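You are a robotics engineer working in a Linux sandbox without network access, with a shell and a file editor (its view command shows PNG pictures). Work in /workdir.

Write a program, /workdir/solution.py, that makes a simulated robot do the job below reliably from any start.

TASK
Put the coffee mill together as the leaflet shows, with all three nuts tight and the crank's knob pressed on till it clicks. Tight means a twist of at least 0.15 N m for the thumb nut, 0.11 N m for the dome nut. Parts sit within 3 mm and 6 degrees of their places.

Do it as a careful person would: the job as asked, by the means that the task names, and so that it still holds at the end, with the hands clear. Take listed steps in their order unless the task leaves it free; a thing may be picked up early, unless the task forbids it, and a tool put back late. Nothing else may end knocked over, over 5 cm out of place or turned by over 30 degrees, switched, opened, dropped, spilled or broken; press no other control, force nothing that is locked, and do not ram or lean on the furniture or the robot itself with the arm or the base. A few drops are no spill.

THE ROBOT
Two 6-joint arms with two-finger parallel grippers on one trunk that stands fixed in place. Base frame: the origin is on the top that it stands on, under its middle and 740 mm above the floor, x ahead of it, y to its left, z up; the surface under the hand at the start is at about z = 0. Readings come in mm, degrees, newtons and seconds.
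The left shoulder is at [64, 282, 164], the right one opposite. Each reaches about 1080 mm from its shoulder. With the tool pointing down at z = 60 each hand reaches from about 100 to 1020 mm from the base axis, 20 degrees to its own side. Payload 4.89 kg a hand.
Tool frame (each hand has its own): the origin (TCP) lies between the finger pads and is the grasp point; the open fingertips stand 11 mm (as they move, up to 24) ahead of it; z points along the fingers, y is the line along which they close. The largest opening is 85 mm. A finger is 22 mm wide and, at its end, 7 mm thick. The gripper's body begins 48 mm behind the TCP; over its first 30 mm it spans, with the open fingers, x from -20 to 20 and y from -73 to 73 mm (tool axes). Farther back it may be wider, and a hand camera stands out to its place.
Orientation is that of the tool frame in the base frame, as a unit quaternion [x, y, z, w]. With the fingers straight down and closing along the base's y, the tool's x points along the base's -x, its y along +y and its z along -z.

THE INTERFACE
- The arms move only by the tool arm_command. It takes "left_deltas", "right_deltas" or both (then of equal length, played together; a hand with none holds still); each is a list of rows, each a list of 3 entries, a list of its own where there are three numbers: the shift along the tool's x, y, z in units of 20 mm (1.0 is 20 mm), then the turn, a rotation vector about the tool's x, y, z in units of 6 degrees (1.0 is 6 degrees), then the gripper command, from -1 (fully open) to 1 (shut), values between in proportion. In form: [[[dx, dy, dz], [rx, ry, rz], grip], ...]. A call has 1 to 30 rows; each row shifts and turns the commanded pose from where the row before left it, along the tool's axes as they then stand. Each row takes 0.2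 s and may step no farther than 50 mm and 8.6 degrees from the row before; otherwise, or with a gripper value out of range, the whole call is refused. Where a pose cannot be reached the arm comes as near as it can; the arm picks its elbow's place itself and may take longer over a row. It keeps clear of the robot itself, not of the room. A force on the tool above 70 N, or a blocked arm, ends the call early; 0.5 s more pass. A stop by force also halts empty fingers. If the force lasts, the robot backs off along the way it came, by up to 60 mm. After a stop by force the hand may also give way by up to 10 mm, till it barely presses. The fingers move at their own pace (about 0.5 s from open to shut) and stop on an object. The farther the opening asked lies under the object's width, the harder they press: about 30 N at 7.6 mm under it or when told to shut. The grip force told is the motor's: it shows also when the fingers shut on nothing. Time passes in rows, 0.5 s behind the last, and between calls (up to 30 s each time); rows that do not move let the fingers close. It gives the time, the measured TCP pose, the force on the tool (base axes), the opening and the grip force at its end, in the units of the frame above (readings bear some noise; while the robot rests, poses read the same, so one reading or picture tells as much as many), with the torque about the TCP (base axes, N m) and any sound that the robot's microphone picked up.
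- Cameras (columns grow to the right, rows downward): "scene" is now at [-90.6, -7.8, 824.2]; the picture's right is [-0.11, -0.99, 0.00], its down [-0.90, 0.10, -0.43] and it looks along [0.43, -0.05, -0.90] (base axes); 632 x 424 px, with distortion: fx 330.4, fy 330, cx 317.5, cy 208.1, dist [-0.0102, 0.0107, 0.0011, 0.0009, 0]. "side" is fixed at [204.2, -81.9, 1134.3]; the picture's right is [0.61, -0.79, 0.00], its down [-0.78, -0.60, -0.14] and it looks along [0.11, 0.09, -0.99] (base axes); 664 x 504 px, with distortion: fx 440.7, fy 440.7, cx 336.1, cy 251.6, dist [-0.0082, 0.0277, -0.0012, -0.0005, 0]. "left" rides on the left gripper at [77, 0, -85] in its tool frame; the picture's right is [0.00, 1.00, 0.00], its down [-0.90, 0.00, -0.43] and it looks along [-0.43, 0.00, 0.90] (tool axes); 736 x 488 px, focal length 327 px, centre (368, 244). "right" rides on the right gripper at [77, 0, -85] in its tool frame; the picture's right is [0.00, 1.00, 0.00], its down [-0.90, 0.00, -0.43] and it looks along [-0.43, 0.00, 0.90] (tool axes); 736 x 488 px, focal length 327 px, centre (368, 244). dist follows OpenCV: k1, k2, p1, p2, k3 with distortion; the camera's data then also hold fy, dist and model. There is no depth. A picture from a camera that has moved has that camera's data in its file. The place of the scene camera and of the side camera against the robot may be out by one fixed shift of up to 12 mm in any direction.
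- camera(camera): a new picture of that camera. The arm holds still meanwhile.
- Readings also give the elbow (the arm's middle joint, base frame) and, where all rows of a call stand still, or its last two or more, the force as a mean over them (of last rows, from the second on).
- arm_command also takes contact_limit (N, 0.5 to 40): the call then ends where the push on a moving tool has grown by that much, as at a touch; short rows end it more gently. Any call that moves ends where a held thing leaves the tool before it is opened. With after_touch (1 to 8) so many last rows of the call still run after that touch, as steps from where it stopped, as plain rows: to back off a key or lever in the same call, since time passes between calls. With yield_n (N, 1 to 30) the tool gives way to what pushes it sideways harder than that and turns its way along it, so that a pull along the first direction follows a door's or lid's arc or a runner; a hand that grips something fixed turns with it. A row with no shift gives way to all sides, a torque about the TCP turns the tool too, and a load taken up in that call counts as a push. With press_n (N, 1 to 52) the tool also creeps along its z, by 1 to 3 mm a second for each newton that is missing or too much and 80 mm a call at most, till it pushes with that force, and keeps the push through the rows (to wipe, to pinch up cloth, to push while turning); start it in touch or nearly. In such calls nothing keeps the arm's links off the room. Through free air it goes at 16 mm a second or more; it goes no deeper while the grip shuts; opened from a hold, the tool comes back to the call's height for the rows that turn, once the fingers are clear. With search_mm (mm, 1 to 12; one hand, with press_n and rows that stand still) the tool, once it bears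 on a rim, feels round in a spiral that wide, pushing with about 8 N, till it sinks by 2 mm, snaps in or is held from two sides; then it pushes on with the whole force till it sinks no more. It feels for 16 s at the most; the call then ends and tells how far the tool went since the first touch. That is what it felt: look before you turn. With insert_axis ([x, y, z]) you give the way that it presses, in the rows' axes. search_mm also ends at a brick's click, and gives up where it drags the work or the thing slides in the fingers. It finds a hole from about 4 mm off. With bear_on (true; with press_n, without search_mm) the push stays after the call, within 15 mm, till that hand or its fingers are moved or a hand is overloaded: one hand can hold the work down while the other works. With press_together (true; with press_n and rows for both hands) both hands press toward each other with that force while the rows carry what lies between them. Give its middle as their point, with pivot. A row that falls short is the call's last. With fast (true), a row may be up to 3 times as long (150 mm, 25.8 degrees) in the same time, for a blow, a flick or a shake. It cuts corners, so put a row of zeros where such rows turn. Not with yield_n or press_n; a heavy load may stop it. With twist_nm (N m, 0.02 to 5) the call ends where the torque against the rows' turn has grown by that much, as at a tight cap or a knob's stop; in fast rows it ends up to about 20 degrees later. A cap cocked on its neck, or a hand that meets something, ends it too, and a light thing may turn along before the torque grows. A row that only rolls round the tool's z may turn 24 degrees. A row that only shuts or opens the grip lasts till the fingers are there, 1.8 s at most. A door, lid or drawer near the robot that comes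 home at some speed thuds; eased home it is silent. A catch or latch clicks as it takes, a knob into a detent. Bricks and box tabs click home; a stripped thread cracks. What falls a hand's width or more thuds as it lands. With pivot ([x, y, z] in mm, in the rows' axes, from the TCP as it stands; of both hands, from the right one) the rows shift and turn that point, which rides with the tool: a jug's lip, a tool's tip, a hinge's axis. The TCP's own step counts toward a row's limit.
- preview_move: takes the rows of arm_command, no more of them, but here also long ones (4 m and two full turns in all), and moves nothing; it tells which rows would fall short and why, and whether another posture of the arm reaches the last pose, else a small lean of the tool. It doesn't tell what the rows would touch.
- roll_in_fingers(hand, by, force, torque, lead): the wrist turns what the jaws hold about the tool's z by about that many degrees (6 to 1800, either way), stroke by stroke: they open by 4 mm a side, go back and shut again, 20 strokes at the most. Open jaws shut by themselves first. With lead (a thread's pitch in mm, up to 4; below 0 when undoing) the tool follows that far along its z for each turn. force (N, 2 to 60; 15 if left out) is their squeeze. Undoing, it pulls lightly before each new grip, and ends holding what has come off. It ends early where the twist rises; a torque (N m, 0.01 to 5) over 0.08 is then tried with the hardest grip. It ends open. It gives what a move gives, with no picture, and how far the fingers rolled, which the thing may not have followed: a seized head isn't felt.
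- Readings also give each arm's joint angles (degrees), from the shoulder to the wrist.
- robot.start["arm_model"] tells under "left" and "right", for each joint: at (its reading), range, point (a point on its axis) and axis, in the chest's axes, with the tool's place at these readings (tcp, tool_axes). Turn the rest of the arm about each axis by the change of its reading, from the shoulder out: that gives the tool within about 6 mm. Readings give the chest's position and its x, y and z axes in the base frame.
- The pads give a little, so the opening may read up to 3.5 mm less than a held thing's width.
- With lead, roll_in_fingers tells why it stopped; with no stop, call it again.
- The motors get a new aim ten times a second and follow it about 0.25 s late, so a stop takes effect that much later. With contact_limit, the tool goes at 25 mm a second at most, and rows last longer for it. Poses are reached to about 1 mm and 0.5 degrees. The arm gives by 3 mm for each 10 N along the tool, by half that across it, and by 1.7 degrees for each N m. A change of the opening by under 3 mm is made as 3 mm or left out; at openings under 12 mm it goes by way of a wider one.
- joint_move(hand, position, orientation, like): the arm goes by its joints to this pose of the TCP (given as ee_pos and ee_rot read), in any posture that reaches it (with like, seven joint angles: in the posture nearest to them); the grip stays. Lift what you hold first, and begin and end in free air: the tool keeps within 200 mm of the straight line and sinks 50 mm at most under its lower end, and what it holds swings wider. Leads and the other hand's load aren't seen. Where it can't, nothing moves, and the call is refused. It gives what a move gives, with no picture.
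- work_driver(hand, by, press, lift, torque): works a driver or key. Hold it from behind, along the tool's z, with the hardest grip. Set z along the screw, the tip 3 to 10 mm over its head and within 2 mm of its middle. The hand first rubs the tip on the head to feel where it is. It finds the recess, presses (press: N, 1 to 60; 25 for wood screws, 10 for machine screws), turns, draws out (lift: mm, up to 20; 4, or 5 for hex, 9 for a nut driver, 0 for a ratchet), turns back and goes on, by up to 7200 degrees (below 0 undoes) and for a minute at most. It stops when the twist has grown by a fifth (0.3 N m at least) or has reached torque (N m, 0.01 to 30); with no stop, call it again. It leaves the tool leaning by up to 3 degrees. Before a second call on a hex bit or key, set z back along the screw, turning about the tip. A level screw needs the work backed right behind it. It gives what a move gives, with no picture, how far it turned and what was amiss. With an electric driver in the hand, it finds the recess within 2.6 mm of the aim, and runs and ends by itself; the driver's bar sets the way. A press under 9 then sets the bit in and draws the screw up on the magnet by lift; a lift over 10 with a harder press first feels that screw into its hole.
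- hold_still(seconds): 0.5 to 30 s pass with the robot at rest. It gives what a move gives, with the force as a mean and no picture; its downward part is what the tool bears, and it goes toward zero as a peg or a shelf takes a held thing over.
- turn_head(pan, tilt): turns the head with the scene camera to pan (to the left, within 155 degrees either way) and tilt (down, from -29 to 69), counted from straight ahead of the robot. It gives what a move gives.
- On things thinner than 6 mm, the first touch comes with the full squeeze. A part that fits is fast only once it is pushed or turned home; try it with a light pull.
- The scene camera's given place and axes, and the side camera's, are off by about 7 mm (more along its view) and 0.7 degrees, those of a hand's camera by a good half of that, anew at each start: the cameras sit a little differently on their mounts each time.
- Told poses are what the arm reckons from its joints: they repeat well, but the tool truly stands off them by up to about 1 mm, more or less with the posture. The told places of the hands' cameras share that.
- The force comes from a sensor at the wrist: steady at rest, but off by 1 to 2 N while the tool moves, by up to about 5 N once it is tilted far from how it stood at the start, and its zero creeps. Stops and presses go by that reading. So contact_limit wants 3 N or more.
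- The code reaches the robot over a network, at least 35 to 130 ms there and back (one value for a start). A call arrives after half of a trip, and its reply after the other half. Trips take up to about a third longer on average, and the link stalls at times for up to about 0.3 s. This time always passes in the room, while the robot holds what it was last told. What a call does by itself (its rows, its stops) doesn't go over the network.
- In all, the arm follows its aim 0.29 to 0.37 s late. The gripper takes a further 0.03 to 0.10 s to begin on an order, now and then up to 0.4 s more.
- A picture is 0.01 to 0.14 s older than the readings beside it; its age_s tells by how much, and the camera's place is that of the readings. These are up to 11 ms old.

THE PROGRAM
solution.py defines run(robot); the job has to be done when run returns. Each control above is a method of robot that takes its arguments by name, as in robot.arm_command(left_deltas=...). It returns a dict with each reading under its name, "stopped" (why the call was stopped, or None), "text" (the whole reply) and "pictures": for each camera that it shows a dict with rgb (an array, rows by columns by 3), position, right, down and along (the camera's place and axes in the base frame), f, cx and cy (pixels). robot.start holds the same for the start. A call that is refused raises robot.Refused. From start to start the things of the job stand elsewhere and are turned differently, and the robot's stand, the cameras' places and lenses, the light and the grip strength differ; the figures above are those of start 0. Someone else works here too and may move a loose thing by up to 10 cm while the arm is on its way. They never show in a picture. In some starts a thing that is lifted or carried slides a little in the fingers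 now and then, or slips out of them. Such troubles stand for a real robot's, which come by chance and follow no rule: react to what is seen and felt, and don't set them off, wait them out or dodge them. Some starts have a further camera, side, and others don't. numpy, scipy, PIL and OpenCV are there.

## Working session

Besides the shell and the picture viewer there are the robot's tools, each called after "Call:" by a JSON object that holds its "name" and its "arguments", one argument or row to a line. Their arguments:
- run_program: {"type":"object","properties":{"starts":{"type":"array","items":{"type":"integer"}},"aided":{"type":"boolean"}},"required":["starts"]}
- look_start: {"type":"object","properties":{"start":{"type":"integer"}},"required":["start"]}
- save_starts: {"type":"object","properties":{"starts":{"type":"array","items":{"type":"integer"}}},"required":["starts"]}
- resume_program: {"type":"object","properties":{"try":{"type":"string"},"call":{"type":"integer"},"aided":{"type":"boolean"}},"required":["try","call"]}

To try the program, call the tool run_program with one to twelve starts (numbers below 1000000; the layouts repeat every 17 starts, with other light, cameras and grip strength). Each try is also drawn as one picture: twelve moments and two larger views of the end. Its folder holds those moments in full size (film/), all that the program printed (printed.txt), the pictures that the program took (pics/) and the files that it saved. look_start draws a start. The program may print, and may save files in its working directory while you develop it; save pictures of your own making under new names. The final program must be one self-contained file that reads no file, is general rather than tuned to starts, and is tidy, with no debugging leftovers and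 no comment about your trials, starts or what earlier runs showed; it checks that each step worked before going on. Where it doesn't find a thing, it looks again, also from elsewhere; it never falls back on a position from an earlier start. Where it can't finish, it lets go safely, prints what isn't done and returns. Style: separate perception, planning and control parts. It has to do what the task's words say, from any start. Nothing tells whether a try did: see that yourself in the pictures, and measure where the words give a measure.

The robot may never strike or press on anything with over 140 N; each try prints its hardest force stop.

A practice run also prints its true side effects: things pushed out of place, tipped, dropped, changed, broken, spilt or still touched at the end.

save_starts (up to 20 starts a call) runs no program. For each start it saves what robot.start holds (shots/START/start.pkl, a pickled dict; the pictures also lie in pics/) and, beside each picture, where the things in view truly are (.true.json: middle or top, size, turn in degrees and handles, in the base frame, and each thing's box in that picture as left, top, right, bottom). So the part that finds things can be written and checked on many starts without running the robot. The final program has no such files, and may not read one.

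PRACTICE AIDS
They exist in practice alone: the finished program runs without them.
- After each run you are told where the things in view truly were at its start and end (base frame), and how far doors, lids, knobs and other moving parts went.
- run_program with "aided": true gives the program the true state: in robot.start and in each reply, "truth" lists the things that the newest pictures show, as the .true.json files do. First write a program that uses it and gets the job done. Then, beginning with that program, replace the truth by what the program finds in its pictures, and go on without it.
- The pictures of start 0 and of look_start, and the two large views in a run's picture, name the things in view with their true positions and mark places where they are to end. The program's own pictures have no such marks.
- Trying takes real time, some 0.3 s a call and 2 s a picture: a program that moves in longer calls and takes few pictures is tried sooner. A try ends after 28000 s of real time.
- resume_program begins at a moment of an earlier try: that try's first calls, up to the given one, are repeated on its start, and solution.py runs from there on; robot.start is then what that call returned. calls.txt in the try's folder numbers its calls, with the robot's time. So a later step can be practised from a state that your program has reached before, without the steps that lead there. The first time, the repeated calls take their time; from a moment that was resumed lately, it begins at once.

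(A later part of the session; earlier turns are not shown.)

```bash
cd /workdir && cat src/30_vision.py src/50_arm.py
```

```text
# =============================================================================
# Perception
# =============================================================================

def sample(image, pixels):
    """Bilinear look-up at an array (rows, columns, 2) of pixel places; zero outside the image."""
    pixels = np.asarray(pixels, np.float32)
    return cv2.remap(image, pixels[..., 0], pixels[..., 1], cv2.INTER_LINEAR)


def edge_field(tones, floor):
    """Two channels: cosine and sine of twice the edge normal's angle, fading out where contrast is under `floor`."""
    across, down = (cv2.Sobel(tones, -1, *order, ksize=3) / 8 for order in ((1, 0), (0, 1)))
    xx, yy, xy = (across ** 2).sum(-1), (down ** 2).sum(-1), (across * down).sum(-1)
    return np.dstack([xx - yy, 2 * xy]) / (xx + yy + floor ** 2)[..., None]


def doubled(normals):
    return np.stack([normals[..., 0] ** 2 - normals[..., 1] ** 2, 2 * normals[..., 0] * normals[..., 1]], -1)


class Mount:
    """How far a hand camera sits off its told place: a shift and a turn in its own axes."""
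    SPREAD = np.array([4.0, 4.0, 5.0, 0.3, 0.3, 0.3])

    def __init__(self):
        self.error = np.zeros(6)


class Picture:
    """A hand camera's picture, with where the hand stood."""

    def __init__(self, data, mount, gap):
        self.rgb, self.mount, self.gap = np.asarray(data["rgb"], np.uint8), mount, gap
        self.focal, self.centre = data["f"], np.array([data["cx"], data["cy"]]) - 0.5
        told = shift(*data["position"])
        told[:3, :3] = Rotation.from_matrix(np.transpose([data["right"], data["down"], data["along"]])).as_matrix()
        self.tool = told @ inverse(Gripper.CAMERA)
        self.size = np.array(self.rgb.shape[1::-1])
        self.fingers = [Block(block.low - 0.6, block.high + 0.6) for block in Gripper.fingers(gap)]

    @property
    def pose(self):
        return self.tool @ Gripper.CAMERA @ twist(self.mount.error)

    def tones(self):
        """Smoothed logarithmic colours, so that an edge counts alike in light and in shade."""
        return np.log(cv2.GaussianBlur(self.rgb.astype(np.float32), (0, 0), 0.8) + 30)

    def field(self):
        return edge_field(self.tones, 0.022)

    def clear(self):
        """1 where the picture is not covered by the hand's own fingers."""
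        mask = np.ones(self.rgb.shape[:2], np.uint8)
        to_camera = inverse(Gripper.CAMERA @ twist(self.mount.error))
        for block in self.fingers:
            corners = self.project(apply(to_camera, list(itertools.product(*zip(block.low, block.high)))))
            cv2.fillConvexPoly(mask, cv2.convexHull(np.round(corners).astype(np.int32)), 0)
        mask[[0, -1]], mask[:, [0, -1]] = 0, 0
        return cv2.erode(mask, np.ones((7, 7), np.uint8)).astype(np.float32)

    def project(self, points):
        """Pixels of points given in the camera's frame."""
        return points[..., :2] / np.maximum(points[..., 2:], 1.0) * self.focal + self.centre

    def pixels(self, points):
        return self.project(apply(inverse(self.pose), points))

    def normals(self, points, tangents):
        along = unit(self.project(points + 0.2 * tangents) - self.project(points))
        return np.stack([-along[..., 1], along[..., 0]], -1)

    def nearest_edges(self, pixels, normals, reach):
        """For each pixel, the offset along its normal to the likeliest edge, and that edge's weight."""
        offsets = np.arange(-reach - 1, reach + 1.01, 0.5)
        line = pixels[:, None] + offsets[:, None] * normals[:, None]
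        profile = sum(sample(self.tones, line + k * normals[:, None, ::-1] * [1, -1]) for k in (-1.2, 0, 1.2)) / 3
        slope = np.linalg.norm(profile[:, 2:] - profile[:, :-2], axis=2)
        peaks = (slope[:, 1:-1] >= slope[:, 2:]) & (slope[:, 1:-1] >= slope[:, :-2])
        merit = peaks * np.sqrt(slope[:, 1:-1]) * np.exp(-(offsets[2:-2] / reach) ** 2)
        rows, best = np.arange(len(pixels)), merit.argmax(axis=1)
        before, top, after = (slope[rows, best + k] for k in range(3))
        fine = np.clip(0.5 * (before - after) / np.minimum(before - 2 * top + after, -1e-6), -1, 1)
        inside = np.all((line[:, [0, -1]] > 2) & (line[:, [0, -1]] < self.size - 3), axis=(1, 2))
        return offsets[best + 2] + 0.5 * fine, inside * (merit.max(axis=1) > 0) * top ** 2 / (top ** 2 + 0.04 ** 2)


class Sighting:
    """The edges of a solid that a picture should show, less those behind the fingers or behind `others`."""

    def __init__(self, picture, solid, pose, others=(), fingers=True):
        self.picture = picture
        camera = picture.pose
        points, tangents = solid.edges(apply(inverse(pose), camera[:3, 3]))
        world = apply(pose, points)
        ahead = apply(inverse(camera), world)
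        seen = (ahead[:, 2] > 30) & np.all(np.abs(picture.project(ahead) - picture.centre) < picture.size / 2 - 4, 1)
        for other, place in [(block, picture.tool) for block in picture.fingers] * fingers + list(others):
            if seen.any():
                back = inverse(place)
                seen[seen] = ~other.hides(apply(back, world[seen]), apply(back, camera[:3, 3]))
        self.points, self.tangents, self.share = points[seen], tangents[seen], seen.mean() if len(seen) else 0.0

    def lay(self, in_camera):
        """Pixels and normals of the edges, for the solid's pose in the camera's frame."""
        points = apply(in_camera, self.points)
        return self.picture.project(points), self.picture.normals(points, self.tangents @ in_camera[:3, :3].T)

    def support(self, in_camera):
        """How well the picture's edges run along the solid's: near 0 by chance, 1 at best."""
        pixels, normals = self.lay(in_camera)
        return float((sample(self.picture.field, pixels[None])[0] * doubled(normals)).sum(-1).mean())


def adjust(terms, values, spread, reaches, centre=0.0):
    """Fits `values` so that model edges lie on picture edges.

    Each term is a sighting and a function from the values to the solid's pose in that camera's frame.
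    `spread` is how far each value is expected to lie from `centre`; `reaches` are search widths in pixels.
    """
    values, firmness = np.array(values, float), 1 / np.asarray(spread, float) ** 2
    terms = [term for term in terms if len(term[0].points)]
    for reach in reaches if terms else ():
        slopes, misses, weights = [], [], []
        for sighting, place in terms:
            pixels, normals = sighting.lay(place(values))
            miss, weight = sighting.picture.nearest_edges(pixels, normals, reach)
            moved = [sighting.picture.project(apply(place(values + step), sighting.points))
                     for step in 0.01 * np.eye(len(values))]
            slopes.append(((np.array(moved) - pixels) * normals).sum(-1).T / 0.01)
            misses.append(miss)
            weights.append(weight)
        slopes, misses, weights = np.vstack(slopes), np.concatenate(misses), np.concatenate(weights)
        step = np.zeros(len(values))
        for tolerance in (0.6, 0.4, 0.3, 0.2, 0.2):
            trust = 2 * weights / (1 + ((slopes @ step - misses) / (tolerance * reach)) ** 2)
            step = np.linalg.solve(slopes.T @ (trust[:, None] * slopes) + np.diag(firmness),
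                                   slopes.T @ (trust * misses) - firmness * (values - centre))
        values += step
    return values


class Match:
    """Fits solids that keep their places to one another into pictures.

    `members` are (solid, pose) pairs; they move with `frame`, along and about whose axes each `spread` counts.
    """

    def __init__(self, members, frame, pictures, others=()):
        self.members = [(solid, inverse(frame) @ pose) for solid, pose in members]
        self.start, self.values, self.pictures, self.others = frame, np.zeros(6), pictures, list(others)

    @property
    def frame(self):
        return self.start @ twist(self.values)

    @property
    def pose(self):
        """Where the first member now is."""
        return self.frame @ self.members[0][1]

    def terms(self):
        placed = [(solid, self.frame @ local) for solid, local in self.members]
        terms = [(Sighting(picture, *placed[k], self.others + placed[:k] + placed[k + 1:]),
                  lambda v, front=inverse(picture.pose) @ self.start, local=local: front @ twist(v) @ local)
                 for picture in self.pictures for k, (_, local) in enumerate(self.members)]
        return [term for term in terms if len(term[0].points)]

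    def scan(self, *ranges, blur=1.5):
        """Jumps to the best of all combinations of the six ranges of values."""
        steps = np.array(list(itertools.product(*[np.atleast_1d(values) for values in ranges])), float)
        shifts, turns = steps[:, :3], steps[:, 3:]
        scores = np.zeros(len(steps))
        for sighting, place in self.terms():
            picture, few = sighting.picture, slice(None, None, 1 + len(sighting.points) // 200)
            field, front = cv2.GaussianBlur(picture.field, (0, 0), blur), inverse(picture.pose) @ self.start
            for spin in np.unique(turns, axis=0):
                rows, in_camera = np.all(turns == spin, axis=1), place(self.values + np.r_[0, 0, 0, spin])
                points = apply(in_camera, sighting.points[few]) + (shifts[rows] @ front[:3, :3].T)[:, None]
                weights = doubled(sighting.lay(in_camera)[1][few]) * (few.step or 1)
                scores[rows] += (sample(field, picture.project(points)) * weights).sum(axis=(1, 2))
        best = steps[np.argmax(scores - 1e-6 * np.abs(steps).sum(axis=1))]
        self.start, self.values = self.start @ twist(self.values + best), np.zeros(6)
        return self

    def refine(self, spread, reaches=(4, 3, 2, 1.5)):
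        for stage in (reaches[:2], reaches[2:]):
            self.values = adjust(self.terms(), self.values, np.maximum(spread, 1e-3), stage)
        return self

    def rate(self):
        """Sets `support`, how well the pictures bear the fit out, and `share`, how much of it they show."""
        terms = self.terms()
        counts = np.array([len(sighting.points) for sighting, _ in terms])
        self.support = counts @ [s.support(place(self.values)) for s, place in terms] / max(counts.sum(), 1)
        self.share = max([sighting.share for sighting, _ in terms], default=0.0)
        return self


def square_angle(shaft_pose, pictures, others):
    """How far the square on the shaft is turned about the shaft's axis."""
    angles, span = np.arange(-45, 45, 3.0), np.arange(-1.5, 1.6, 0.3)
    supports = np.zeros(len(angles))
    for picture in pictures:
        matches = [Match([(SQUARE, shaft_pose @ turn("z", angle))], shaft_pose, [picture], others) for angle in angles]
        supports += [match.scan(span, span, 0, 0, 0, 0, blur=0.5).rate().support for match in matches]
    return angles[np.argmax(ndimage.gaussian_filter1d(supports, 1.5, mode="wrap"))]


def pad_terms(pictures):
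    return [(Sighting(picture, Pads(picture.gap), picture.tool, fingers=False),
             lambda v: inverse(Gripper.CAMERA @ twist(v[:6]))) for picture in pictures]


def calibrate_on_fingers(pictures):
    """Sets the mount of the camera that took these pictures, all with the hand wide open."""
    first = pictures[0]
    field = cv2.GaussianBlur(np.mean([edge_field(p.tones, 0.05) for p in pictures], axis=0), (0, 0), 1.2)
    points, tangents = (part[::3] for part in Pads(first.gap).samples)
    back = inverse(Gripper.CAMERA)
    points, tangents = apply(back, points), tangents @ back[:3, :3].T
    weights = doubled(first.normals(points, tangents))
    across = np.array(list(itertools.product(np.arange(-13, 13.1, 0.6), repeat=2)))
    best = (-np.inf, None)
    for depth in np.arange(-15, 15.1, 1.5):
        shifts = np.c_[across, np.full(len(across), depth)]
        scores = (sample(field, first.project(points - shifts[:, None])) * weights).sum(-1).mean(-1)
        best = max(best, (scores.max(), tuple(shifts[scores.argmax()])))
    first.mount.error = adjust(pad_terms(pictures), np.r_[best[1], 0, 0, 0], Mount.SPREAD / len(pictures) ** 0.5,
                               (4, 3, 2, 1.5, 1.5))
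    for picture in pictures:
        picture.__dict__.pop("clear", None)



def calibrate_on_solid(pictures, solid, pose, others):
    """Improves the camera's mount from pictures of a solid taken at several turns of the wrist; returns its pose."""
    mount = pictures[0].mount
    values = np.r_[mount.error, np.zeros(6)]
    for reaches in ((5, 3), (2, 1.5, 1.5)):
        terms = [(Sighting(picture, solid, pose @ twist(values[6:]), others),
                  lambda v, told=picture.tool @ Gripper.CAMERA: inverse(told @ twist(v[:6])) @ pose @ twist(v[6:]))
                 for picture in pictures]
        values = adjust(terms + pad_terms(pictures), values, np.r_[Mount.SPREAD, 5, 5, 2, 0.1, 0.1, 3], reaches)
        mount.error = values[:6]
    return pose @ twist(values[6:])


# =============================================================================
# Control
# =============================================================================

class Arm:
    """One arm: sends its commands and keeps track of where it was told to be."""
    STROKE = 312.0

    def __init__(self, robot, hand):
        self.robot, self.hand = robot, hand
        self.kinematics, self.mount = Kinematics(robot.start, hand), Mount()
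        self.parking = tool_pose((420, -460 * self.kinematics.side, 380))
        self.read(robot.start)
        self.aim, self.opening, self.grasp, self.taken = self.pose, 85.0, None, None

    def read(self, reply):
        reading = {key[len(self.hand) + 1:]: value for key, value in reply.items() if key.startswith(self.hand)}
        self.pose = shift(*reading["ee_pos"])
        self.pose[:3, :3] = Rotation.from_quat(reading["ee_rot"]).as_matrix()
        self.force, self.moment = np.array(reading["contact_force"]), np.array(reading["moment"])
        self.gap, self.joints = reading["finger_gap"], np.delete(reading["joint angles"], 2)
        self.stopped, self.text = reply.get("stopped"), reply.get("text", "")

    @property
    def parked(self):
        return np.linalg.norm(self.aim[:3, 3] - self.parking[:3, 3]) < 10

    @property
    def wound(self):
        """How far the wrist is rolled from its middle, in the sense that tightens a nut."""
        return self.kinematics.side * self.joints[5]

    def heard(self, sound):
        return any(line.startswith("heard") and sound in line for line in self.text.splitlines())

    def play(self, poses, **options):
        """Runs the tool through these poses; tells whether it got to the last."""
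        for first in range(0, len(poses), 30):
            rows = []
            for pose in poses[first:first + 30]:
                step, self.aim = untwist(inverse(self.aim) @ pose).round(6), pose
                rows.append([list(step[:3] / 20), list(step[3:] / 6), float(1 - self.opening / 42.5)])
            self.read(self.robot.arm_command(**{self.hand + "_deltas": rows}, **options))
            miss = untwist(inverse(self.aim) @ self.pose)
            slack = 1 + np.abs(rows[-1][:2]).max()
            if self.stopped or np.linalg.norm(miss[:3]) > 3.5 * slack or np.linalg.norm(miss[3:]) > 2.5 * slack:
                self.aim = self.pose
                return False
        return True

    def move(self, *poses):
        stops = [self.aim, *poses]
        return self.play([pose for a, b in zip(stops, stops[1:]) for pose in between(a, b)] + stops[-1:])

    def feel(self, *poses, force=5.0, step=5.0):
        """Moves slowly through the poses and stops at a touch; tells whether it got to the last.

        The tool rests a little off its aim; the same offset is taken out of the new aims.
        """
        lag = np.clip(self.aim[:3, 3] - self.pose[:3, 3], -1.2, 1.2)
        stops = [self.aim] + [shift(*lag) @ pose for pose in poses]
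        return self.play([pose for a, b in zip(stops, stops[1:]) for pose in between(a, b, step)], contact_limit=force)

    def press(self, force, poses=None, **options):
        """Pushes straight down, standing still otherwise or going through the poses."""
        axis = [float(value) for value in -self.aim[2, :3]]
        self.play(poses or [self.aim] * 3, press_n=force, insert_axis=axis, **options)
        self.aim = self.pose

    def jaws(self, opening):
        self.opening = float(np.clip(opening, 0, 85))
        self.play([self.aim])

    def spin(self, degrees, opening, first=None, **options):
        """Sets the jaws, goes to the pose `first` if one is given, and rolls the wrist."""
        self.opening, start = opening, self.aim if first is None else first
        angles = np.linspace(0, degrees, 2 + int(abs(degrees) / 23.9))
        return self.play([self.aim] + [start @ turn("z", angle) for angle in angles], **options)

    def roll(self, degrees, **options):
        self.read(self.robot.roll_in_fingers(hand=self.hand, by=degrees, **options))
        self.aim, self.opening = self.pose, float(np.clip(self.gap, 0, 85))

    def look(self):
        picture = Picture(self.robot.camera(camera=self.hand)["pictures"][self.hand], self.mount, self.gap)
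        self.pose = picture.tool
        return picture
```

```bash
cd /workdir && cat src/40_planning.py
```

```text
# =============================================================================
# Planning
# =============================================================================

class Kinematics:
    """Closed-form kinematics of one arm, elbow up and wrist down."""
    UPPER, FORE, OFFSET, WRIST, TOOL = 425.0, 392.0, 134.0, 100.0, 242.0
    LIMITS = np.array([[-165, 165], [-90, 107], [10, 160], [-60, 265], [22, 158], [-170, 170]], float)

    def __init__(self, start, hand):
        self.side = -1.0 if hand == "left" else 1.0
        self.shoulder = np.add(start["arm_model"][hand]["point"][0], start["chest position"])

    def solve(self, pose):
        """Joint angles for a tool pose, or None where it is out of reach."""
        x_axis, z_axis = pose[:3, 0], pose[:3, 2]
        wrist = pose[:3, 3] - self.TOOL * z_axis - self.shoulder
        radius = np.hypot(wrist[0], wrist[1])
        if radius < self.OFFSET + 40:
            return None
        heading = np.arctan2(wrist[1], wrist[0]) - np.arcsin(self.side * self.OFFSET / radius)
        ahead = np.array([np.cos(heading), np.sin(heading), 0.0])
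        across = np.array([-ahead[1], ahead[0], 0.0])
        roll = np.arcsin(np.clip(-self.side * z_axis @ across, -1, 1))
        pitch = np.arctan2(-z_axis @ ahead, -z_axis[2])
        link = np.cos(pitch) * ahead - [0, 0, np.sin(pitch)]
        out, up = (wrist - self.WRIST * link) @ ahead, (wrist - self.WRIST * link)[2]
        bend = (out ** 2 + up ** 2 - self.UPPER ** 2 - self.FORE ** 2) / (2 * self.UPPER * self.FORE)
        if abs(bend) > 1:
            return None
        elbow = np.arccos(bend)
        lift = np.arctan2(out, up) - np.arctan2(self.FORE * np.sin(elbow), self.UPPER + self.FORE * bend)
        spin = np.arctan2(link @ pose[:3, 1], -link @ x_axis)
        joints = np.degrees([self.side * heading, lift, elbow, lift + elbow - pitch, np.pi / 2 + roll, self.side * spin])
        inside = np.all(joints >= self.LIMITS[:, 0]) and np.all(joints <= self.LIMITS[:, 1])
        return joints if inside else None

    def frames(self, joints):
        """Frames at the shoulder, the elbow, the three joints of the wrist and the tool."""
        base, lift, elbow, nod, roll, spin = joints
        shoulder = shift(*self.shoulder) @ turn("z", self.side * base)
        fore = shoulder @ turn("y", lift) @ shift(z=self.UPPER) @ turn("y", elbow)
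        first = fore @ shift(z=self.FORE) @ turn("y", -nod)
        second = first @ shift(y=self.side * self.OFFSET)
        third = second @ shift(x=self.WRIST) @ turn("x", self.side * (90 - roll)) @ turn("y", 180)
        return shoulder, fore, first, second, third, third @ turn("z", self.side * spin) @ shift(z=self.TOOL)

    def links(self, joints):
        """The arm as capsules, one row each: two ends and a radius.  Rows 0 to 2 are base, shoulder and upper arm."""
        frames = self.frames(joints)
        shoulder, elbow, first, second, third = (frame[:3, 3] for frame in frames[:5])
        out = self.side * frames[0][:3, 1]
        hand = apply(frames[5], [(0, 0, -262), (0, 0, -170), (0, 0, -170), (0, 0, -100), (0, -50, -65), (0, 50, -65),
                                 (0, -47, -40), (0, -47, 3), (0, 47, -40), (0, 47, 3), (-44, 0, -105), (80, 0, -98)])
        ends = np.vstack([shoulder * [1, 1, 0], shoulder, shoulder, shoulder + 150 * out, shoulder + 138 * out,
                          elbow + 138 * out, elbow + 150 * out, elbow, elbow, first, first, second, second, third, hand])
        return np.c_[ends.reshape(-1, 6), [65, 62, 48, 62, 40, 42, 42, 40, 40, 24, 12, 12, 22]]


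def beads(capsules, count=5):
    """Points along capsules, and their radii."""
    return np.linspace(capsules[:, :3], capsules[:, 3:6], count).reshape(-1, 3), np.tile(capsules[:, 6], count)


def capsule_gap(these, those):
    """The narrowest gap between two sets of capsules."""
    points, radii = beads(these)
    offsets, runs = points[:, None] - those[:, :3], those[:, 3:6] - those[:, :3]
    along = np.clip((offsets * runs).sum(-1) / (runs * runs).sum(-1), 0, 1)
    return (np.linalg.norm(offsets - along[..., None] * runs, axis=-1) - radii[:, None] - those[:, 6]).min()


class Chart:
    """A grid of cells over the table."""

    def __init__(self, cell):
        self.cell, self.corner = cell, np.array([-150.0, -720.0])
        self.shape = (int(930 / cell), int(1440 / cell))

    def cells(self, points):
        index = ((points[..., :2] - self.corner) / self.cell + 0.5).astype(int)
        return np.clip(index[..., 0], 0, self.shape[0] - 1), np.clip(index[..., 1], 0, self.shape[1] - 1)

    def places(self):
        return self.corner + self.cell * np.moveaxis(np.indices(self.shape, np.float32), 0, -1)


class Room:
    """How high whatever stands on the table reaches, cell by cell; a hand is clear where it stays above that."""
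    CHART = Chart(1.5)
    BOOM = np.array([[-5.0, 0, 108, -100, 0, 825, 0]])

    def __init__(self, fixed, things, depth):
        self.heights, self.depth, self.grown = fixed.copy(), depth, {}
        for thing in things:
            points = apply(thing.pose, thing.kind.solid.skin)
            np.maximum.at(self.heights, self.CHART.cells(points), points[:, 2].astype(np.float32))

    @classmethod
    def mast(cls):
        x, y = np.moveaxis(cls.CHART.places, -1, 0)
        return np.maximum(48 * (np.hypot(x, y) < 52), 108 * ((np.abs(x) < 74) & (np.abs(y) < 29))).astype(np.float32)

    def sinks(self, points, margin):
        """How deep each point lies in things that are grown sideways by `margin`."""
        if margin not in self.grown:
            size = 2 * int(round(margin / self.CHART.cell)) + 1
            self.grown[margin] = cv2.dilate(self.heights, cv2.getStructuringElement(cv2.MORPH_ELLIPSE, (size, size)))
        return self.grown[margin][self.CHART.cells(points)] - points[..., 2]

    def crowding(self, tools, gap):
        """For each tool pose a cost that grows as the hand nears something; infinite where it would touch."""
        tools = np.asarray(tools, np.float32)
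        points = Gripper.skin(round(gap)) @ tools[:, :3, :3].transpose(0, 2, 1) + tools[:, None, :3, 3]
        cost = sum(np.minimum((self.sinks(points - [0, 0, drop], wide) > 0).sum(axis=1) ** 0.5 / 12, 1.5) * weight
                   for wide, drop, weight in ((8, 0, 1.0), (20, 0, 0.5)))
        touches = (self.sinks(points, 3).max(axis=1) > -0.6) | (points[..., 0].max(axis=1) > self.depth)
        return np.where(touches, np.inf, cost)


class Reach:
    """Judges the poses of one arm while the other, given by its links, stands still."""

    def __init__(self, kinematics, other, room):
        self.kinematics, self.other, self.room = kinematics, other, room

    def strain(self, joints):
        """A cost that grows as the arm nears the robot, the room or its limits; infinite where it cannot go."""
        if joints is None:
            return np.inf
        links = self.kinematics.links(joints)
        wrist, radii = beads(links[4:8])
        if (wrist[:, 0] + radii).max() > self.room.depth or self.room.sinks(wrist - [0, 0, 55], 45).max() > 0:
            return np.inf
        gap = min(capsule_gap(links[2:], self.other) - 8, capsule_gap(links[5:], links[:3]),
                  capsule_gap(links[3:], Room.BOOM) - 5)
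        limits = Kinematics.LIMITS
        play = min((joints - limits[:, 0]).min(), (limits[:, 1] - joints).min())
        return np.inf if gap < 24 else max(0.0, 1 - (gap - 24) / 30) * 3 + max(0.0, 1 - play / 12)

    def effort(self, tools):
        """The greatest strain over poses that lie near one another, and the joints at the first."""
        first, worst = self.kinematics.solve(tools[0]), 0.0
        for tool in tools:
            joints = self.kinematics.solve(tool)
            worst = max(worst, self.strain(joints))
            if worst == np.inf or np.abs(joints - first).max() > 90:
                return np.inf, None
        return worst, first

    def stretch(self, tools):
        """How many of these poses the arm can run through from the first on, and the greatest strain on the way."""
        worst, last = 0.0, self.kinematics.solve(tools[0])
        for count, tool in enumerate(tools):
            joints = self.kinematics.solve(tool)
            if self.strain(joints) == np.inf or np.abs(joints - last).max() > 30:
                return count, worst
            worst, last = max(worst, self.strain(joints)), joints
        return len(tools), worst

    def passable(self, joints, skin):
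        """Whether the arm, with the points `skin` riding on its tool, has a wide berth in each of these postures."""
        for posture in joints:
            points = apply(self.kinematics.frames(posture)[5], skin)
            if (self.room.sinks(points, 20).max() > -14 or points[:, 0].max() > self.room.depth
                    or self.strain(posture) == np.inf):
                return False
        return True

    def route(self, start, end, skin):
        """Legs from `start` to `end`: straight up, across by the joints, straight down."""
        side = -self.kinematics.side
        detours = [[]] + [[tool_pose((x, side * y, 300), yaw)] for x, y in ((400, 150), (420, 330), (300, 60))
                          for yaw in (0, 90, -90)]
        for detour in detours:
            for height in np.arange(min(start[2, 3], end[2, 3]), 441, 20):
                stops = [raised(pose, max(0, height - pose[2, 3])) for pose in [start] + detour + [end]]
                corners = [self.kinematics.solve(pose) for pose in stops]
                if any(corner is None for corner in corners):
                    continue
                joints = np.vstack([np.linspace(a, b, 2 + int(np.abs(b - a).max() / 3))
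                                    for a, b in zip(corners, corners[1:])])
                if self.passable(joints[[0, -1, len(joints) // 2]], skin) and self.passable(joints, skin):
                    return [between(start, stops[0], 48), self.sweep(corners), between(stops[-1], end, 48)]
        return None

    def sweep(self, corners):
        """Tool poses, one row apart, on the way through these postures."""
        fine = [self.kinematics.frames(joints)[5] for a, b in zip(corners, corners[1:])
                for joints in np.linspace(a, b, 2 + int(np.abs(b - a).max() * 1.5))]
        poses = [fine[0]]
        for pose, following in zip(fine[1:], fine[2:]):
            step = inverse(poses[-1]) @ following
            if np.linalg.norm(step[:3, 3]) > 47 or np.trace(step) - 2 < 2 * np.cos(np.radians(8.2)):
                poses.append(pose)
        return poses[1:] + [fine[-1]]


class Stop:
    """Places to take a part from or to put it, as (pose, cost) pairs, and how the arms can hold it there.

    `way` are shifts in the base frame that the hand has to be able to make from there.
    """

    def __init__(self, places, room, reaches, way=((0, 0, 70),)):
        self.places, self.room, self.reaches = sorted(places, key=lambda place: place[1]), room, reaches
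        self.way, self.known = [shift(*step) for step in ((0, 0, 0),) + tuple(way)], {}

    def holds(self, grasp):
        """For each arm that can, the ways to use this grasp here, as (cost, joints, pose of the part)."""
        if grasp not in self.known:
            found = self.known[grasp] = {}
            places = [(pose, cost) for pose, cost in self.places if grasp.suits(pose)][:120]
            costs = self.room.crowding([pose @ grasp.tool for pose, _ in places], grasp.opening) if places else []
            for cost, k in sorted((a + places[k][1], k) for k, a in enumerate(costs) if a < np.inf):
                for arm, reach in self.reaches.items():
                    if len(found.get(arm, ())) < 24:
                        strain, joints = reach.effort([step @ places[k][0] @ grasp.tool for step in self.way])
                        if strain < np.inf:
                            found.setdefault(arm, []).append((cost + strain, joints, places[k][0]))
        return self.known[grasp]


class Transfer(typing.NamedTuple):
    """A planned pick and place: the arm, its grasp, the part's pose when taken and when set down."""
    cost: float
    arm: object
    grasp: Grasp
    source: np.ndarray
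    goal: np.ndarray


def cheapest_transfer(source, target, grasps):
    """The best way from one Stop to another with one of the grasps; None if there is none."""
    best = None
    for grasp in grasps:
        if best is not None and grasp.cost > best.cost - 1.0:
            break
        for arm, picks in source.holds(grasp).items():
            places = target.holds(grasp).get(arm, ())
            for (first, taking, start), (second, setting, goal) in itertools.product(picks, places):
                travel = np.abs(taking - arm.joints).max() + np.abs(setting - taking).max()
                cost = grasp.cost + first + second + travel / 200 + 0.3 * arm.parked
                if best is None or cost < best.cost:
                    best = Transfer(cost, arm, grasp, start, goal)
    return best


class Errand:
    """Plans the moves of one part while all else stands still.

    `room` holds all else; `spare` also holds the places that are kept free; `near` is where it is wanted.
    """

    def __init__(self, thing, room, spare, reaches, near):
        self.thing, self.kind, self.room, self.spare, self.reaches, self.near = (
            thing, thing.kind, room, spare, reaches, near)
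        self.here = self.stop([(thing.pose, 0.0)])

    def stop(self, places):
        return Stop([(pose @ spin, cost) for pose, cost in places for spin in self.kind.spins_in(pose)],
                    self.room, self.reaches)

    def within_reach(self):
        return any(self.here.holds(grasp) for grasp in self.kind.grasps)

    def free_spots(self, rest):
        """Places, best first, where the part can lie in pose `rest` with room all round and in easy reach."""
        solid, spots = self.kind.solid, []
        outline = apply(rest, solid.skin[::len(solid.skin) // 150]) * [1, 1, 0]
        yaws = np.arange(0, self.kind.period or 360, 30) if self.kind.period or abs(rest[2, 2]) < 0.95 else [0]
        for x, y, yaw in itertools.product(np.arange(230, self.room.depth - 110, 25), np.arange(-450, 451, 25), yaws):
            pose = flat_pose(x, y, yaw) @ shift(*-outline.mean(axis=0))
            points, place = apply(pose, outline), pose[:2, 3]
            if np.hypot(x - 60, abs(y) - 420) > 285 and self.spare.sinks(points, 20).max() <= 0:
                crowded = sum((self.spare.sinks(points, margin) > 0).mean() ** 0.3 for margin in (32, 45))
                travel = np.linalg.norm(place - self.thing.pose[:2, 3]) + np.linalg.norm(place - self.near)
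                spots.append((pose @ rest, crowded + travel / 500 + abs(x - 340) / 300, (x, y, yaw)))
        chosen = []
        for pose, cost, (x, y, yaw) in sorted(spots, key=lambda spot: spot[1]):
            if all(yaw != other[2] or np.hypot(x - other[0], y - other[1]) > 55 for other in chosen):
                chosen.append((x, y, yaw))
                yield pose, cost

    def aside(self):
        """A transfer to any free spot."""
        for rest in self.kind.rests_toward(self.thing.pose):
            plan = cheapest_transfer(self.here, self.stop(itertools.islice(self.free_spots(rest), 60)), self.kind.grasps)
            if plan is not None:
                return plan
        return None

    def relay(self, target, grasps):
        """A transfer to a spot from which the part can go on to `target`, at once or by further spots."""
        for rest in self.kind.rests_toward(self.thing.pose):
            onward = ((pose, cost, cheapest_transfer(self.stop([(pose, 0.0)]), target, grasps))
                      for pose, cost in itertools.islice(self.free_spots(rest), 150))
            spots = ((pose, cost + 0.7 * plan.cost) for pose, cost, plan in onward if plan is not None)
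            target, grasps = self.stop(itertools.islice(spots, 120 // len(self.kind.spins_in(rest)) // 2 + 4)), self.kind.grasps
            plan = cheapest_transfer(self.here, target, grasps)
            if plan is not None:
                return plan
        return None


def footprint(low, high, step=10.0):
    """Points all over a rectangle on the table."""
    axes = [np.linspace(a, b, 2 + int((b - a) / step)) for a, b in zip(low[:2], high[:2])]
    return np.stack(np.meshgrid(*axes, [0.0]), -1).reshape(-1, 3)


def stands(case, loose, room):
    """Poses for the case with a lane for the drawer before it, best first, each with the parts that are in the way."""
    under = footprint((-66, -66), (66, 66))
    lane = footprint((-56, -205), (56, -66))
    rooms = [Room(np.zeros_like(room.heights), [thing], room.depth) for thing in loose]
    grid = itertools.product(np.arange(260, room.depth - 200, 20), np.arange(-100, 101, 20), np.arange(0, 360, 15))
    poses = np.array([case.footing] + [flat_pose(*place) for place in grid])
    under, lane = (points @ poses[:, :3, :3].transpose(0, 2, 1) + poses[:, None, :3, 3] for points in (under, lane))
    costs = np.hypot(poses[:, 0, 3] - 330, poses[:, 1, 3]) / 200
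    costs[1:] += 1.2 + np.abs([wrap(yaw_of(pose) - yaw_of(poses[0])) for pose in poses[1:]]) / 500
    costs[(room.sinks(under, 20).max(axis=1) > 0) | (room.sinks(lane, 20).max(axis=1) > 0)] = np.inf
    blocked = []
    for thing, alone in zip(loose, rooms):
        covered = alone.sinks(under, 20).max(axis=1) > 0
        covered[0] = False
        in_lane = alone.sinks(lane, 45 if alone.heights.max() > 60 else 14).max(axis=1) > 0
        blocked.append(covered | (in_lane & (thing.kind is not DRAWER)))
    costs += np.sum(blocked, axis=0)
    for k in np.argsort(costs)[:np.isfinite(costs).sum()]:
        yield poses[k], [thing for thing, flags in zip(loose, blocked) if flags[k]]
```

```bash
cd /workdir && cat src/60_hands.py dev/exp5.py dev/hooks.py
```

```text
class Lost(StepFailed):
    """A part is not where it was thought to be."""

    def __init__(self, thing, why):
        super().__init__(f"the {thing.kind.name} {why}")
        self.thing = thing


class Workshop:
    """Both arms and what is known of the table; moves, takes and sets down parts."""

    def __init__(self, robot):
        self.robot, self.arms = robot, [Arm(robot, hand) for hand in HANDS]
        self.things, self.reserved, self.fixed, self.depth = [], [], Room.mast(), 610.0

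    def one(self, kind):
        return next(thing for thing in self.things if thing.kind is kind)

    def other(self, arm):
        return self.arms[arm is self.arms[0]]

    def load(self, arm):
        return next((thing for thing in self.things if thing.holder is arm), None)

    def group(self, thing):
        """The thing and all that is fitted to it."""
        return [thing] + [part for part in self.things if part.holder is thing]

    def scenery(self, without=()):
        return [(thing.kind.solid, thing.pose) for thing in self.things if thing not in without]

    def room(self, without=(), extra=()):
        standing = [thing for thing in self.things if thing not in without and thing.holder not in self.arms]
        return Room(self.fixed, standing + list(extra), self.depth)

    def reaches(self, room):
        """For each arm, what it can reach while the other is parked."""
        parked = {arm: arm.kinematics.links(arm.kinematics.solve(arm.parking)) for arm in self.arms}
        return {arm: Reach(arm.kinematics, parked[self.other(arm)], room) for arm in self.arms}

    # -- moving ---------------------------------------------------------------

    def travel(self, arm, pose, opening=None, alone=True):
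        """Takes the tool to `pose` over everything on the table; if `alone`, the other arm is parked first."""
        other, load = self.other(arm), self.load(arm)
        if alone and not other.parked:
            self.travel(other, other.parking, alone=False)
        skin = Gripper.skin(round(max(arm.gap, opening or 0)))[::2]
        if load:
            skin = np.vstack([skin, apply(load.local, load.kind.solid.skin[::len(load.kind.solid.skin) // 300])])
        legs = Reach(arm.kinematics, other.kinematics.links(other.joints), self.room()).route(arm.aim, pose, skin)
        if legs is None:
            raise StepFailed(f"the {arm.hand} arm has no clear way to {pose[:3, 3].round()}")
        arrived = True
        if opening is not None and abs(opening - arm.opening) > 1:
            if legs[0][-1][2, 3] > arm.aim[2, 3] + 2:
                arrived = arm.play(legs.pop(0))
            arm.opening = opening if arrived else arm.opening
        arrived = arrived and arm.play([pose for leg in legs for pose in leg + leg[-1:]] + [pose])
        self.check_hold(arm)
        if not arrived:
            raise StepFailed(f"the {arm.hand} arm stopped on its way: {arm.stopped or 'it fell short'}")

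    def hover(self, point, opening=None, arms=None):
        """Brings the handiest arm over a point, fingers down; returns that arm."""
        reaches, options = self.reaches(self.room()), []
        for arm, yaw, lean in itertools.product(arms or self.arms, range(0, 360, 15), (0, 20, -20, 40, -40)):
            pose = tool_pose(point, yaw, lean)
            strain, joints = reaches[arm].effort([pose])
            if strain < np.inf and reaches[arm].passable([joints], Gripper.skin(85)[::4]):
                busy = arm.parked + 5 * bool(self.load(arm))
                options.append((strain + busy + abs(lean) / 10 + np.abs(joints - arm.joints).max() / 200, arm, pose))
        if not options:
            raise StepFailed(f"no arm reaches {np.round(point)}")
        _, arm, pose = min(options, key=lambda option: option[0])
        self.travel(arm, pose, None if self.load(arm) else opening)
        return arm

    def look_round(self, arm, point):
        """Three pictures with the open hand over a point, the wrist turned between them."""
        middle = arm.kinematics.solve(tool_pose(point, 90 * arm.kinematics.side))
        if middle is None:
            raise StepFailed(f"the {arm.hand} arm does not reach {np.round(point)}")
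        pictures = []
        for spin in np.array([-70, 0, 70]) * (-1 if arm.joints[5] > 0 else 1):
            self.travel(arm, arm.kinematics.frames(np.r_[middle[:5], spin])[5], 85)
            pictures.append(arm.look())
        return pictures

    def check_hold(self, arm):
        load = self.load(arm)
        if load and arm.gap < max(arm.grasp.width - 6, 0.25 * arm.grasp.width):
            load.hand_to(None)
            raise Lost(load, "slipped out of the fingers")

    # -- measuring ------------------------------------------------------------

    def spot(self, thing, pictures, within=8.0):
        """Measures a thing that stands on the table, with all that is fitted to it; tells whether it was seen."""
        group = self.group(thing)
        members = [(part.kind.solid, part.pose) for part in group]
        turns = bool(thing.kind.period) or abs(thing.pose[2, 2]) < 0.95
        span = np.arange(-within, within + 0.1, 1.0)
        match = Match(members, thing.footing, pictures, self.scenery(group))
        match.scan(span, span, 0, 0, 0, np.linspace(-0.8, 0.8, 7) * within if turns else 0)
        match.refine((2, 2, 0.3 if thing.kind is CASE else 0.1, 0, 0, 2 * turns)).rate()
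        seen = match.support > 0.35 and match.share > 0.1
        if seen:
            thing.local = match.pose
        return seen

    def in_fingers(self, arm, picture):
        """A match for the held part that moves along the pads, along their closing line and upward."""
        load, middle = self.load(arm), apply(arm.pose, arm.grasp.middle)
        return Match([(load.kind.solid, load.pose)], shift(*middle) @ turn("z", tool_yaw(arm.pose)), [picture])

    def gauge_gripped(self, arm):
        """Measures where the fingers have taken a part that still stands."""
        load = self.load(arm)
        match = self.in_fingers(arm, arm.look()).scan(np.arange(-4, 4.1, 0.5), 0, 0, 0, 0, 0, blur=1.0)
        match.refine((1, 0.3, 0, 0, 0, 0.5 * bool(load.kind.period)), (3, 2, 2, 1.5)).rate()
        if match.support > 0.3:
            load.hand_to(arm, match.pose)
        arm.taken = load.local

    def gauge_carried(self, arm, picture):
        """Measures whether the part has slid down or swung in the fingers; tells whether it has by much."""
        load = self.load(arm)
        spin = 0.3 * bool(load.kind.period)
        firm = self.in_fingers(arm, picture).refine((0.15, 0.2, 0.15, 0, 0.1, spin), (2, 2, 1.5, 1.5)).rate()
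        slid = self.in_fingers(arm, picture)
        slid.scan(0, 0, np.arange(-12, 2.1, 0.5), 0, np.arange(-14, 14.1, 2.0), 0, blur=1.0)
        slid.refine((0.2, 0.2, 1.5, 0.3, 1.5, spin), (3, 2, 2, 1.5)).rate()
        match = slid if slid.support > firm.support + 0.08 else firm
        if match.support > 0.3:
            load.hand_to(arm, match.pose)
        drift = untwist(inverse(arm.taken) @ load.local)
        return np.linalg.norm(drift[:3]) > 2.5 or np.linalg.norm(drift[3:5]) > 3

    # -- taking and setting down ----------------------------------------------

    def grip(self, arm, thing, grasp, height):
        """Comes down from `height` over the grasp and shuts the fingers there; returns the tool pose it aimed at."""
        tool = thing.pose @ grasp.tool
        arm.feel(raised(tool, height), tool, force=8.0)
        if arm.pose[2, 3] > tool[2, 3] + 2.5:
            arm.move(raised(tool, height))
            raise Lost(thing, "is not free: the fingers met something on their way down")
        arm.jaws(0)
        arm.grasp, gap = grasp, arm.gap
        if not max(grasp.width - 4, 0.25 * grasp.width) < gap < grasp.width + 2:
            arm.jaws(grasp.opening)
            arm.move(raised(tool, height))
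            raise Lost(thing, f"is not as it seemed: the fingers closed to {gap:.1f} mm on it")
        return tool

    def take(self, thing, plan):
        """Grips the thing as planned, after a last look at it."""
        arm, grasp = plan.arm, plan.grasp
        thing.local = plan.source
        tool = thing.pose @ grasp.tool
        top = apply(thing.pose, thing.kind.solid.skin)[:, 2].max()
        height = np.clip(top + 45 - tool[2, 3], 40, 80)
        self.travel(arm, raised(tool, height), grasp.opening)
        if not self.spot(thing, [arm.look()]):
            raise Lost(thing, "is no longer in its place")
        off = self.grip(arm, thing, grasp, height)[:3, 3]
        off = apply(inverse(arm.pose), off)
        thing.holder, thing.local = arm, shift(off[0], 0, off[2]) @ inverse(grasp.tool)
        self.gauge_gripped(arm)

    def release(self, arm, holder=None, pose=None):
        self.load(arm).hand_to(holder, pose)
        arm.jaws(arm.grasp.opening)

    def set_down(self, arm, goal):
        """Stands what the arm holds on the table."""
        thing = self.load(arm)
        self.travel(arm, raised(goal, 25) @ inverse(thing.local))
        self.gauge_carried(arm, arm.look())
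        arm.feel(raised(goal, 12) @ inverse(thing.local), raised(goal, -5) @ inverse(thing.local),
                 force=8.0 if thing.kind is CASE else 4.0)
        self.check_hold(arm)
        if thing.pose[2, 3] - goal[2, 3] > 10:
            raise Lost(thing, "came down on something")
        self.release(arm, None, goal)

    def carry(self, thing, plan):
        self.take(thing, plan)
        self.set_down(plan.arm, plan.goal)

    def put_away(self, arm):
        """Sets what the arm holds on a free spot."""
        thing = self.load(arm)
        errand = self.errand(thing)
        for rest in thing.kind.rests:
            holds = errand.stop(itertools.islice(errand.free_spots(rest), 60)).holds(arm.grasp).get(arm)
            if holds:
                return self.set_down(arm, min(holds, key=lambda hold: hold[0])[2])
        raise StepFailed(f"there is no free spot for the {thing.kind.name}")

    # -- fetching -------------------------------------------------------------

    def errand(self, thing, without=(), extra=()):
        """Planning for one part, as if the things in `without` were gone and those in `extra` were there."""
        room = self.room([thing, *without], extra)
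        spare = self.room([thing, *without], [*extra, *self.reserved])
        return Errand(thing, room, spare, self.reaches(room), self.one(CASE).pose[:2, 3])

    def make_room(self, thing):
        """Moves away a neighbour that keeps the hands from the thing."""
        loose = [part for part in self.things if part.holder is None and part is not thing and part.kind is not CASE]
        loose.sort(key=lambda part: np.linalg.norm(part.pose[:2, 3] - thing.pose[:2, 3]))
        for count in range(1, 4):
            if self.errand(thing, loose[:count]).within_reach():
                for part in reversed(loose[:count]):
                    plan = self.errand(part).aside()
                    if plan is not None:
                        return self.carry(part, plan)
        raise StepFailed(f"no hand can get at the {thing.kind.name}")

    def move_aside(self, thing):
        for _ in range(4):
            plan = self.errand(thing).aside()
            if plan is not None:
                return self.carry(thing, plan)
            self.make_room(thing)
        raise StepFailed(f"there is no free spot for the {thing.kind.name}")

    def fetch(self, thing, grasps, places, way, arms=None):
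        """Takes the thing so that it can be brought to one of the places at the mill, by other spots if need be."""
        for attempt in range(6):
            errand = self.errand(thing)
            reaches = {arm: errand.reaches[arm] for arm in arms or self.arms}
            target = Stop(places, self.room([thing] + self.group(self.one(CASE))), reaches, way)
            if not any(target.holds(grasp) for grasp in grasps):
                break
            plan = cheapest_transfer(errand.here, target, grasps) if thing.upright else None
            relay = errand.relay(target, grasps) if plan is None or plan.cost - plan.grasp.cost > 5 + attempt else None
            if relay is not None:
                self.carry(thing, relay)
            elif plan is not None:
                self.take(thing, plan)
                return plan
            else:
                self.make_room(thing)
        raise StepFailed(f"no hand can bring the {thing.kind.name} to its place")
def fixed_from_truth(truth):
    mask=np.zeros(Room.CHART.shape,np.uint8); x,y=np.moveaxis(Room.CHART.places,-1,0)
    for t in truth:
        if t['name'] in NAMES or t['size'][0]>600 or t['size'][1]>600: continue
        P=flat_pose(*t['centre'][:2],t['yaw']); q=apply(inverse(P),np.dstack([Room.CHART.places,np.zeros(Room.CHART.shape)]))
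        mask|=(abs(q[...,0])<t['size'][0]/2)&(abs(q[...,1])<t['size'][1]/2)
    mask|=(abs(y)>540)&(x>290)
    big=cv2.morphologyEx(mask,cv2.MORPH_OPEN,np.ones((61,61),np.uint8))
    d=cv2.distanceTransform(big,cv2.DIST_L2,3)*1.5
    return np.maximum((mask>big)*55,big*np.minimum(4+2.7*d,280)).astype(np.float32)
def begin(shop):
    for arm in shop.arms: arm.move(tool_pose((450,-300*arm.kinematics.side,max(330,arm.pose[2,3]))))
def truth_recover(shop,e):
    for arm in shop.arms:
        if not shop.load(arm) and arm.opening<1 and arm.gap>1: arm.jaws(arm.gap+20)
    if isinstance(e,Lost):
        t=e.thing; arm=shop.hover((*np.clip(t.pose[:2,3],(220,-400),(450,400)),300)); arm.look()
        C=[q for q in from_truth(Dev.truth) if q.kind is t.kind and not any(o is not t and o.kind is t.kind and np.linalg.norm((o.pose-q.pose)[:2,3])<10 for o in shop.things)]
        if C and t.holder is None: t.local=C[0].pose
    for arm in shop.arms:
        if shop.load(arm): shop.put_away(arm)
def run(robot):
    shop=Dev.shop=Assembly(Spy(robot)); shop.things=from_truth(robot.start["truth"]); shop.depth=max(610,max(t.pose[0,3] for t in shop.things)+75)
    shop.fixed=np.maximum(shop.fixed,fixed_from_truth(robot.start['truth']))
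    P=functools.partial
    steps=[('cal',shop.calibrate),('case',shop.place_case),('drawer',shop.fit_drawer)]+[(k.name.split()[k is not RING and -1],P(shop.fit,k)) for k in(SHAFT,RING,HOPPER,BRIDGE)]+[(f'nut{k}',P(shop.fit_thumb_nut,s)) for k,s in enumerate(STUDS)]+[('bush',P(shop.fit,BUSH)),('wheel',P(shop.fit,WHEEL)),('crank',shop.fit_crank),('dome',shop.fit_dome_nut),('turn',P(shop.turn_crank,90)),('knob',shop.fit_knob),('turn2',P(shop.turn_crank,90))]
    try:
        begin(shop)
        for tag,step in steps:
            for k in range(4):
                try: step(); break
                except StepFailed as e:
                    log('TROUBLE',e); print(tag,e)
                    if k==3 or FAKE: raise
                    truth_recover(shop,e)
            checkpoint(shop,tag)
        shop.inspect(); print('ok',Dev.t)
    except Exception as e: log(traceback.format_exc()); print(repr(e))
    flush()
FAKE=False


# ---------------------------------------------------------------- DEV ONLY
import pickle, time, base64, re, traceback
NAMES={'coffee mill case':CASE,'grounds drawer':DRAWER,'burr shaft':SHAFT,'ring burr':RING,'copper hopper':HOPPER,'mill bridge':BRIDGE,'nylon bush':BUSH,'setting wheel':WHEEL,'mill crank':CRANK,'thumb nut':THUMB_NUT,'dome nut':DOME_NUT,'crank knob':KNOB}
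class Dev:
    calls=0; sup=[]; pics=0; events=[]; shop=None; t=0.0; lines=[]; last=None; truth=None; cpu=time.process_time()
def log(*a):
    s=' '.join(str(x) for x in a); open('log.txt','a').write(f'[{Dev.calls} {Dev.t:.0f}s] {s}\n')
def fmt(v,n=1): return '('+' '.join(f'{x:.{n}f}' for x in np.ravel(v))+')'
class Spy:
    def __init__(s,robot,start=None): s._r=robot; s.start=start or robot.start; s.Refused=robot.Refused
    def __getattr__(s,k):
        f=getattr(s._r,k)
        def call(**kw):
            r=f(**kw); Dev.calls+=1; Dev.t=r.get('time_s',Dev.t)
            if 'truth' in r and k=='camera': Dev.truth=r['truth']
            if k=='camera': log('camera',kw['camera']); return r
            if k=='preview_move': log('preview',r['text'][:150]); return r
            h=kw.get('hand') or ('left' if 'left_deltas' in kw else 'right'); o={a:(fmt(b,2) if isinstance(b,list) else b) for a,b in kw.items() if 'deltas' not in a and a!='hand'}
            extra=[l for l in r['text'].split('\n') if l.strip() and not re.match(r'(time_s|left_|right_|chest|head pan|(left|right) joints allow|.*joints allow a turn)',l)]
            log(k[:4],h[0],len(kw.get(h+'_deltas',[])),o or '','pos',fmt(r[h+'_ee_pos']),'F',fmt(r[h+'_contact_force']),'M',fmt(r[h+'_moment'],2),'gap',r[h+'_finger_gap'],'|',' / '.join(extra)[:420])
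            return r
        return call
def state(shop):
    hold=lambda t:None if t.holder is None else t.holder.hand if isinstance(t.holder,Arm) else 'case'
    return [(t.kind.name,hold(t),t.local.copy()) for t in shop.things]
def restore_things(shop,st):
    K={k.name:k for k in KINDS}; shop.things=[Thing(K[n],l.copy()) for n,h,l in st]
    for t,(n,h,l) in zip(shop.things,st): t.holder=None if h is None else shop.one(CASE) if h=='case' else shop.arms[HANDS.index(h)]
def checkpoint(shop,tag):
    d=dict(call=Dev.calls,things=state(shop),arms=[(a.aim,a.opening,a.mount.error) for a in shop.arms],model={k:shop.robot.start[k] for k in('arm_model','chest position')},depth=shop.depth,fixed=cv2.imencode('.png',shop.fixed.astype(np.uint16))[1],extra={k:v for k,v in vars(shop).items() if isinstance(v,(int,float,bool,str,np.ndarray)) and k not in('fixed',)})
    pickle.dump(d,open(f'ck_{tag}.pkl','wb')); log('CHECKPOINT',tag)
def resume(cls,robot,blob):
    d=pickle.loads(base64.b64decode(blob)); shop=cls(Spy(robot,{**robot.start,**d['model']})); restore_things(shop,d['things']); Dev.calls=d['call']
    for a,(aim,o,m) in zip(shop.arms,d['arms']): a.aim,a.opening,a.mount.error=aim,o,m
    vars(shop).update(d['extra']); shop.fixed=cv2.imdecode(d['fixed'],-1).astype(np.float32); Dev.shop=shop; return shop
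_look=Arm.look
def look(arm):
    flush(); p=_look(arm); Dev.last=(p,Dev.calls)
    Dev.events.append(dict(call=Dev.calls,hand=arm.hand,gap=p.gap,mount=arm.mount.error.copy(),before=state(Dev.shop),tools=[a.pose for a in Dev.shop.arms],middle=getattr(arm.grasp,'middle',None),truth=Dev.truth)); return p
Arm.look=look
def flush():
    if Dev.last is not None:
        Dev.events[-1].update(after=state(Dev.shop),mount=Dev.last[0].mount.error.copy()); Dev.last=None; pickle.dump(Dev.events,open('events.pkl','wb'))
_play=Arm.play
def play(arm,poses,**o): flush(); return _play(arm,poses,**o)
Arm.play=play
def _wrap_measure(name):
    f=getattr(Workshop,name)
    def g(shop,first,*a,**k):
        t=first if isinstance(first,Thing) else shop.load(first); before=t.local.copy(); Dev.sup=[]; r=f(shop,first,*a,**k)
        d=untwist(t.local@inverse(before)); d[:3]=t.local[:3,3]-before[:3,3]
        log('   ',name,t.kind.name,r,'change',fmt(d,2),'at',fmt(t.pose[:3,3]),'sup',*[f'{a:.2f}/{b:.2f}' for a,b in Dev.sup]); return r
    setattr(Workshop,name,g)
_rate=Match.rate
def rate(m): _rate(m); Dev.sup.append((m.support,m.share)); return m
Match.rate=rate
for _n in ('spot','gauge_gripped','gauge_carried'): _wrap_measure(_n)
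def from_truth(truth):
    things=[]
    for t in truth:
        k=NAMES.get(t['name'])
        if k is None: continue
        x,y,_=t['centre']; P=flat_pose(x,y,t['yaw'])
        if k is CRANK: P=P@shift(-41.5)
        if k is KNOB: P=P@turn('z',180)
        if t['tilt']>45: P=P@shift(-k.solid.middle[2])@k.rests[1]
        things.append(Thing(k,P))
    return things
def _wrap_plan():
    f=Workshop.take
    def g(s,thing,p):
        log('TAKE',thing.kind.name,f'{p.arm.hand} cost {p.cost:.1f} lean {p.grasp.lean} touch {p.grasp.touch:.1f} yaw {tool_yaw(p.source@p.grasp.tool):.0f}>{tool_yaw(p.goal@p.grasp.tool):.0f} from {fmt(p.source[:3,3],0)} to {fmt(p.goal[:3,3],0)} cpu {time.process_time()-Dev.cpu:.0f}'); return f(s,thing,p)
    Workshop.take=g
    h=Assembly.standoff
    def k(s,a,*p): r=h(s,a,*p); log('    STANDOFF',s.load(a).kind.name,round(r,1)); return r
    Assembly.standoff=k
_wrap_plan()
_sq=square_angle
def square_angle(*a):
    r=_sq(*a); log('    SQUARE',r); return r
_lv=Assembly.leave
def _leave(s,arm,t,pose):
    try: return _lv(s,arm,t,pose)
    finally: log('    LEAVE',t.kind.name,'sup',*[f'{a:.2f}/{b:.2f}' for a,b in Dev.sup[-3:]],'crank',round(yaw_of(s.one(CRANK).local),1))
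Assembly.leave=_leave
```

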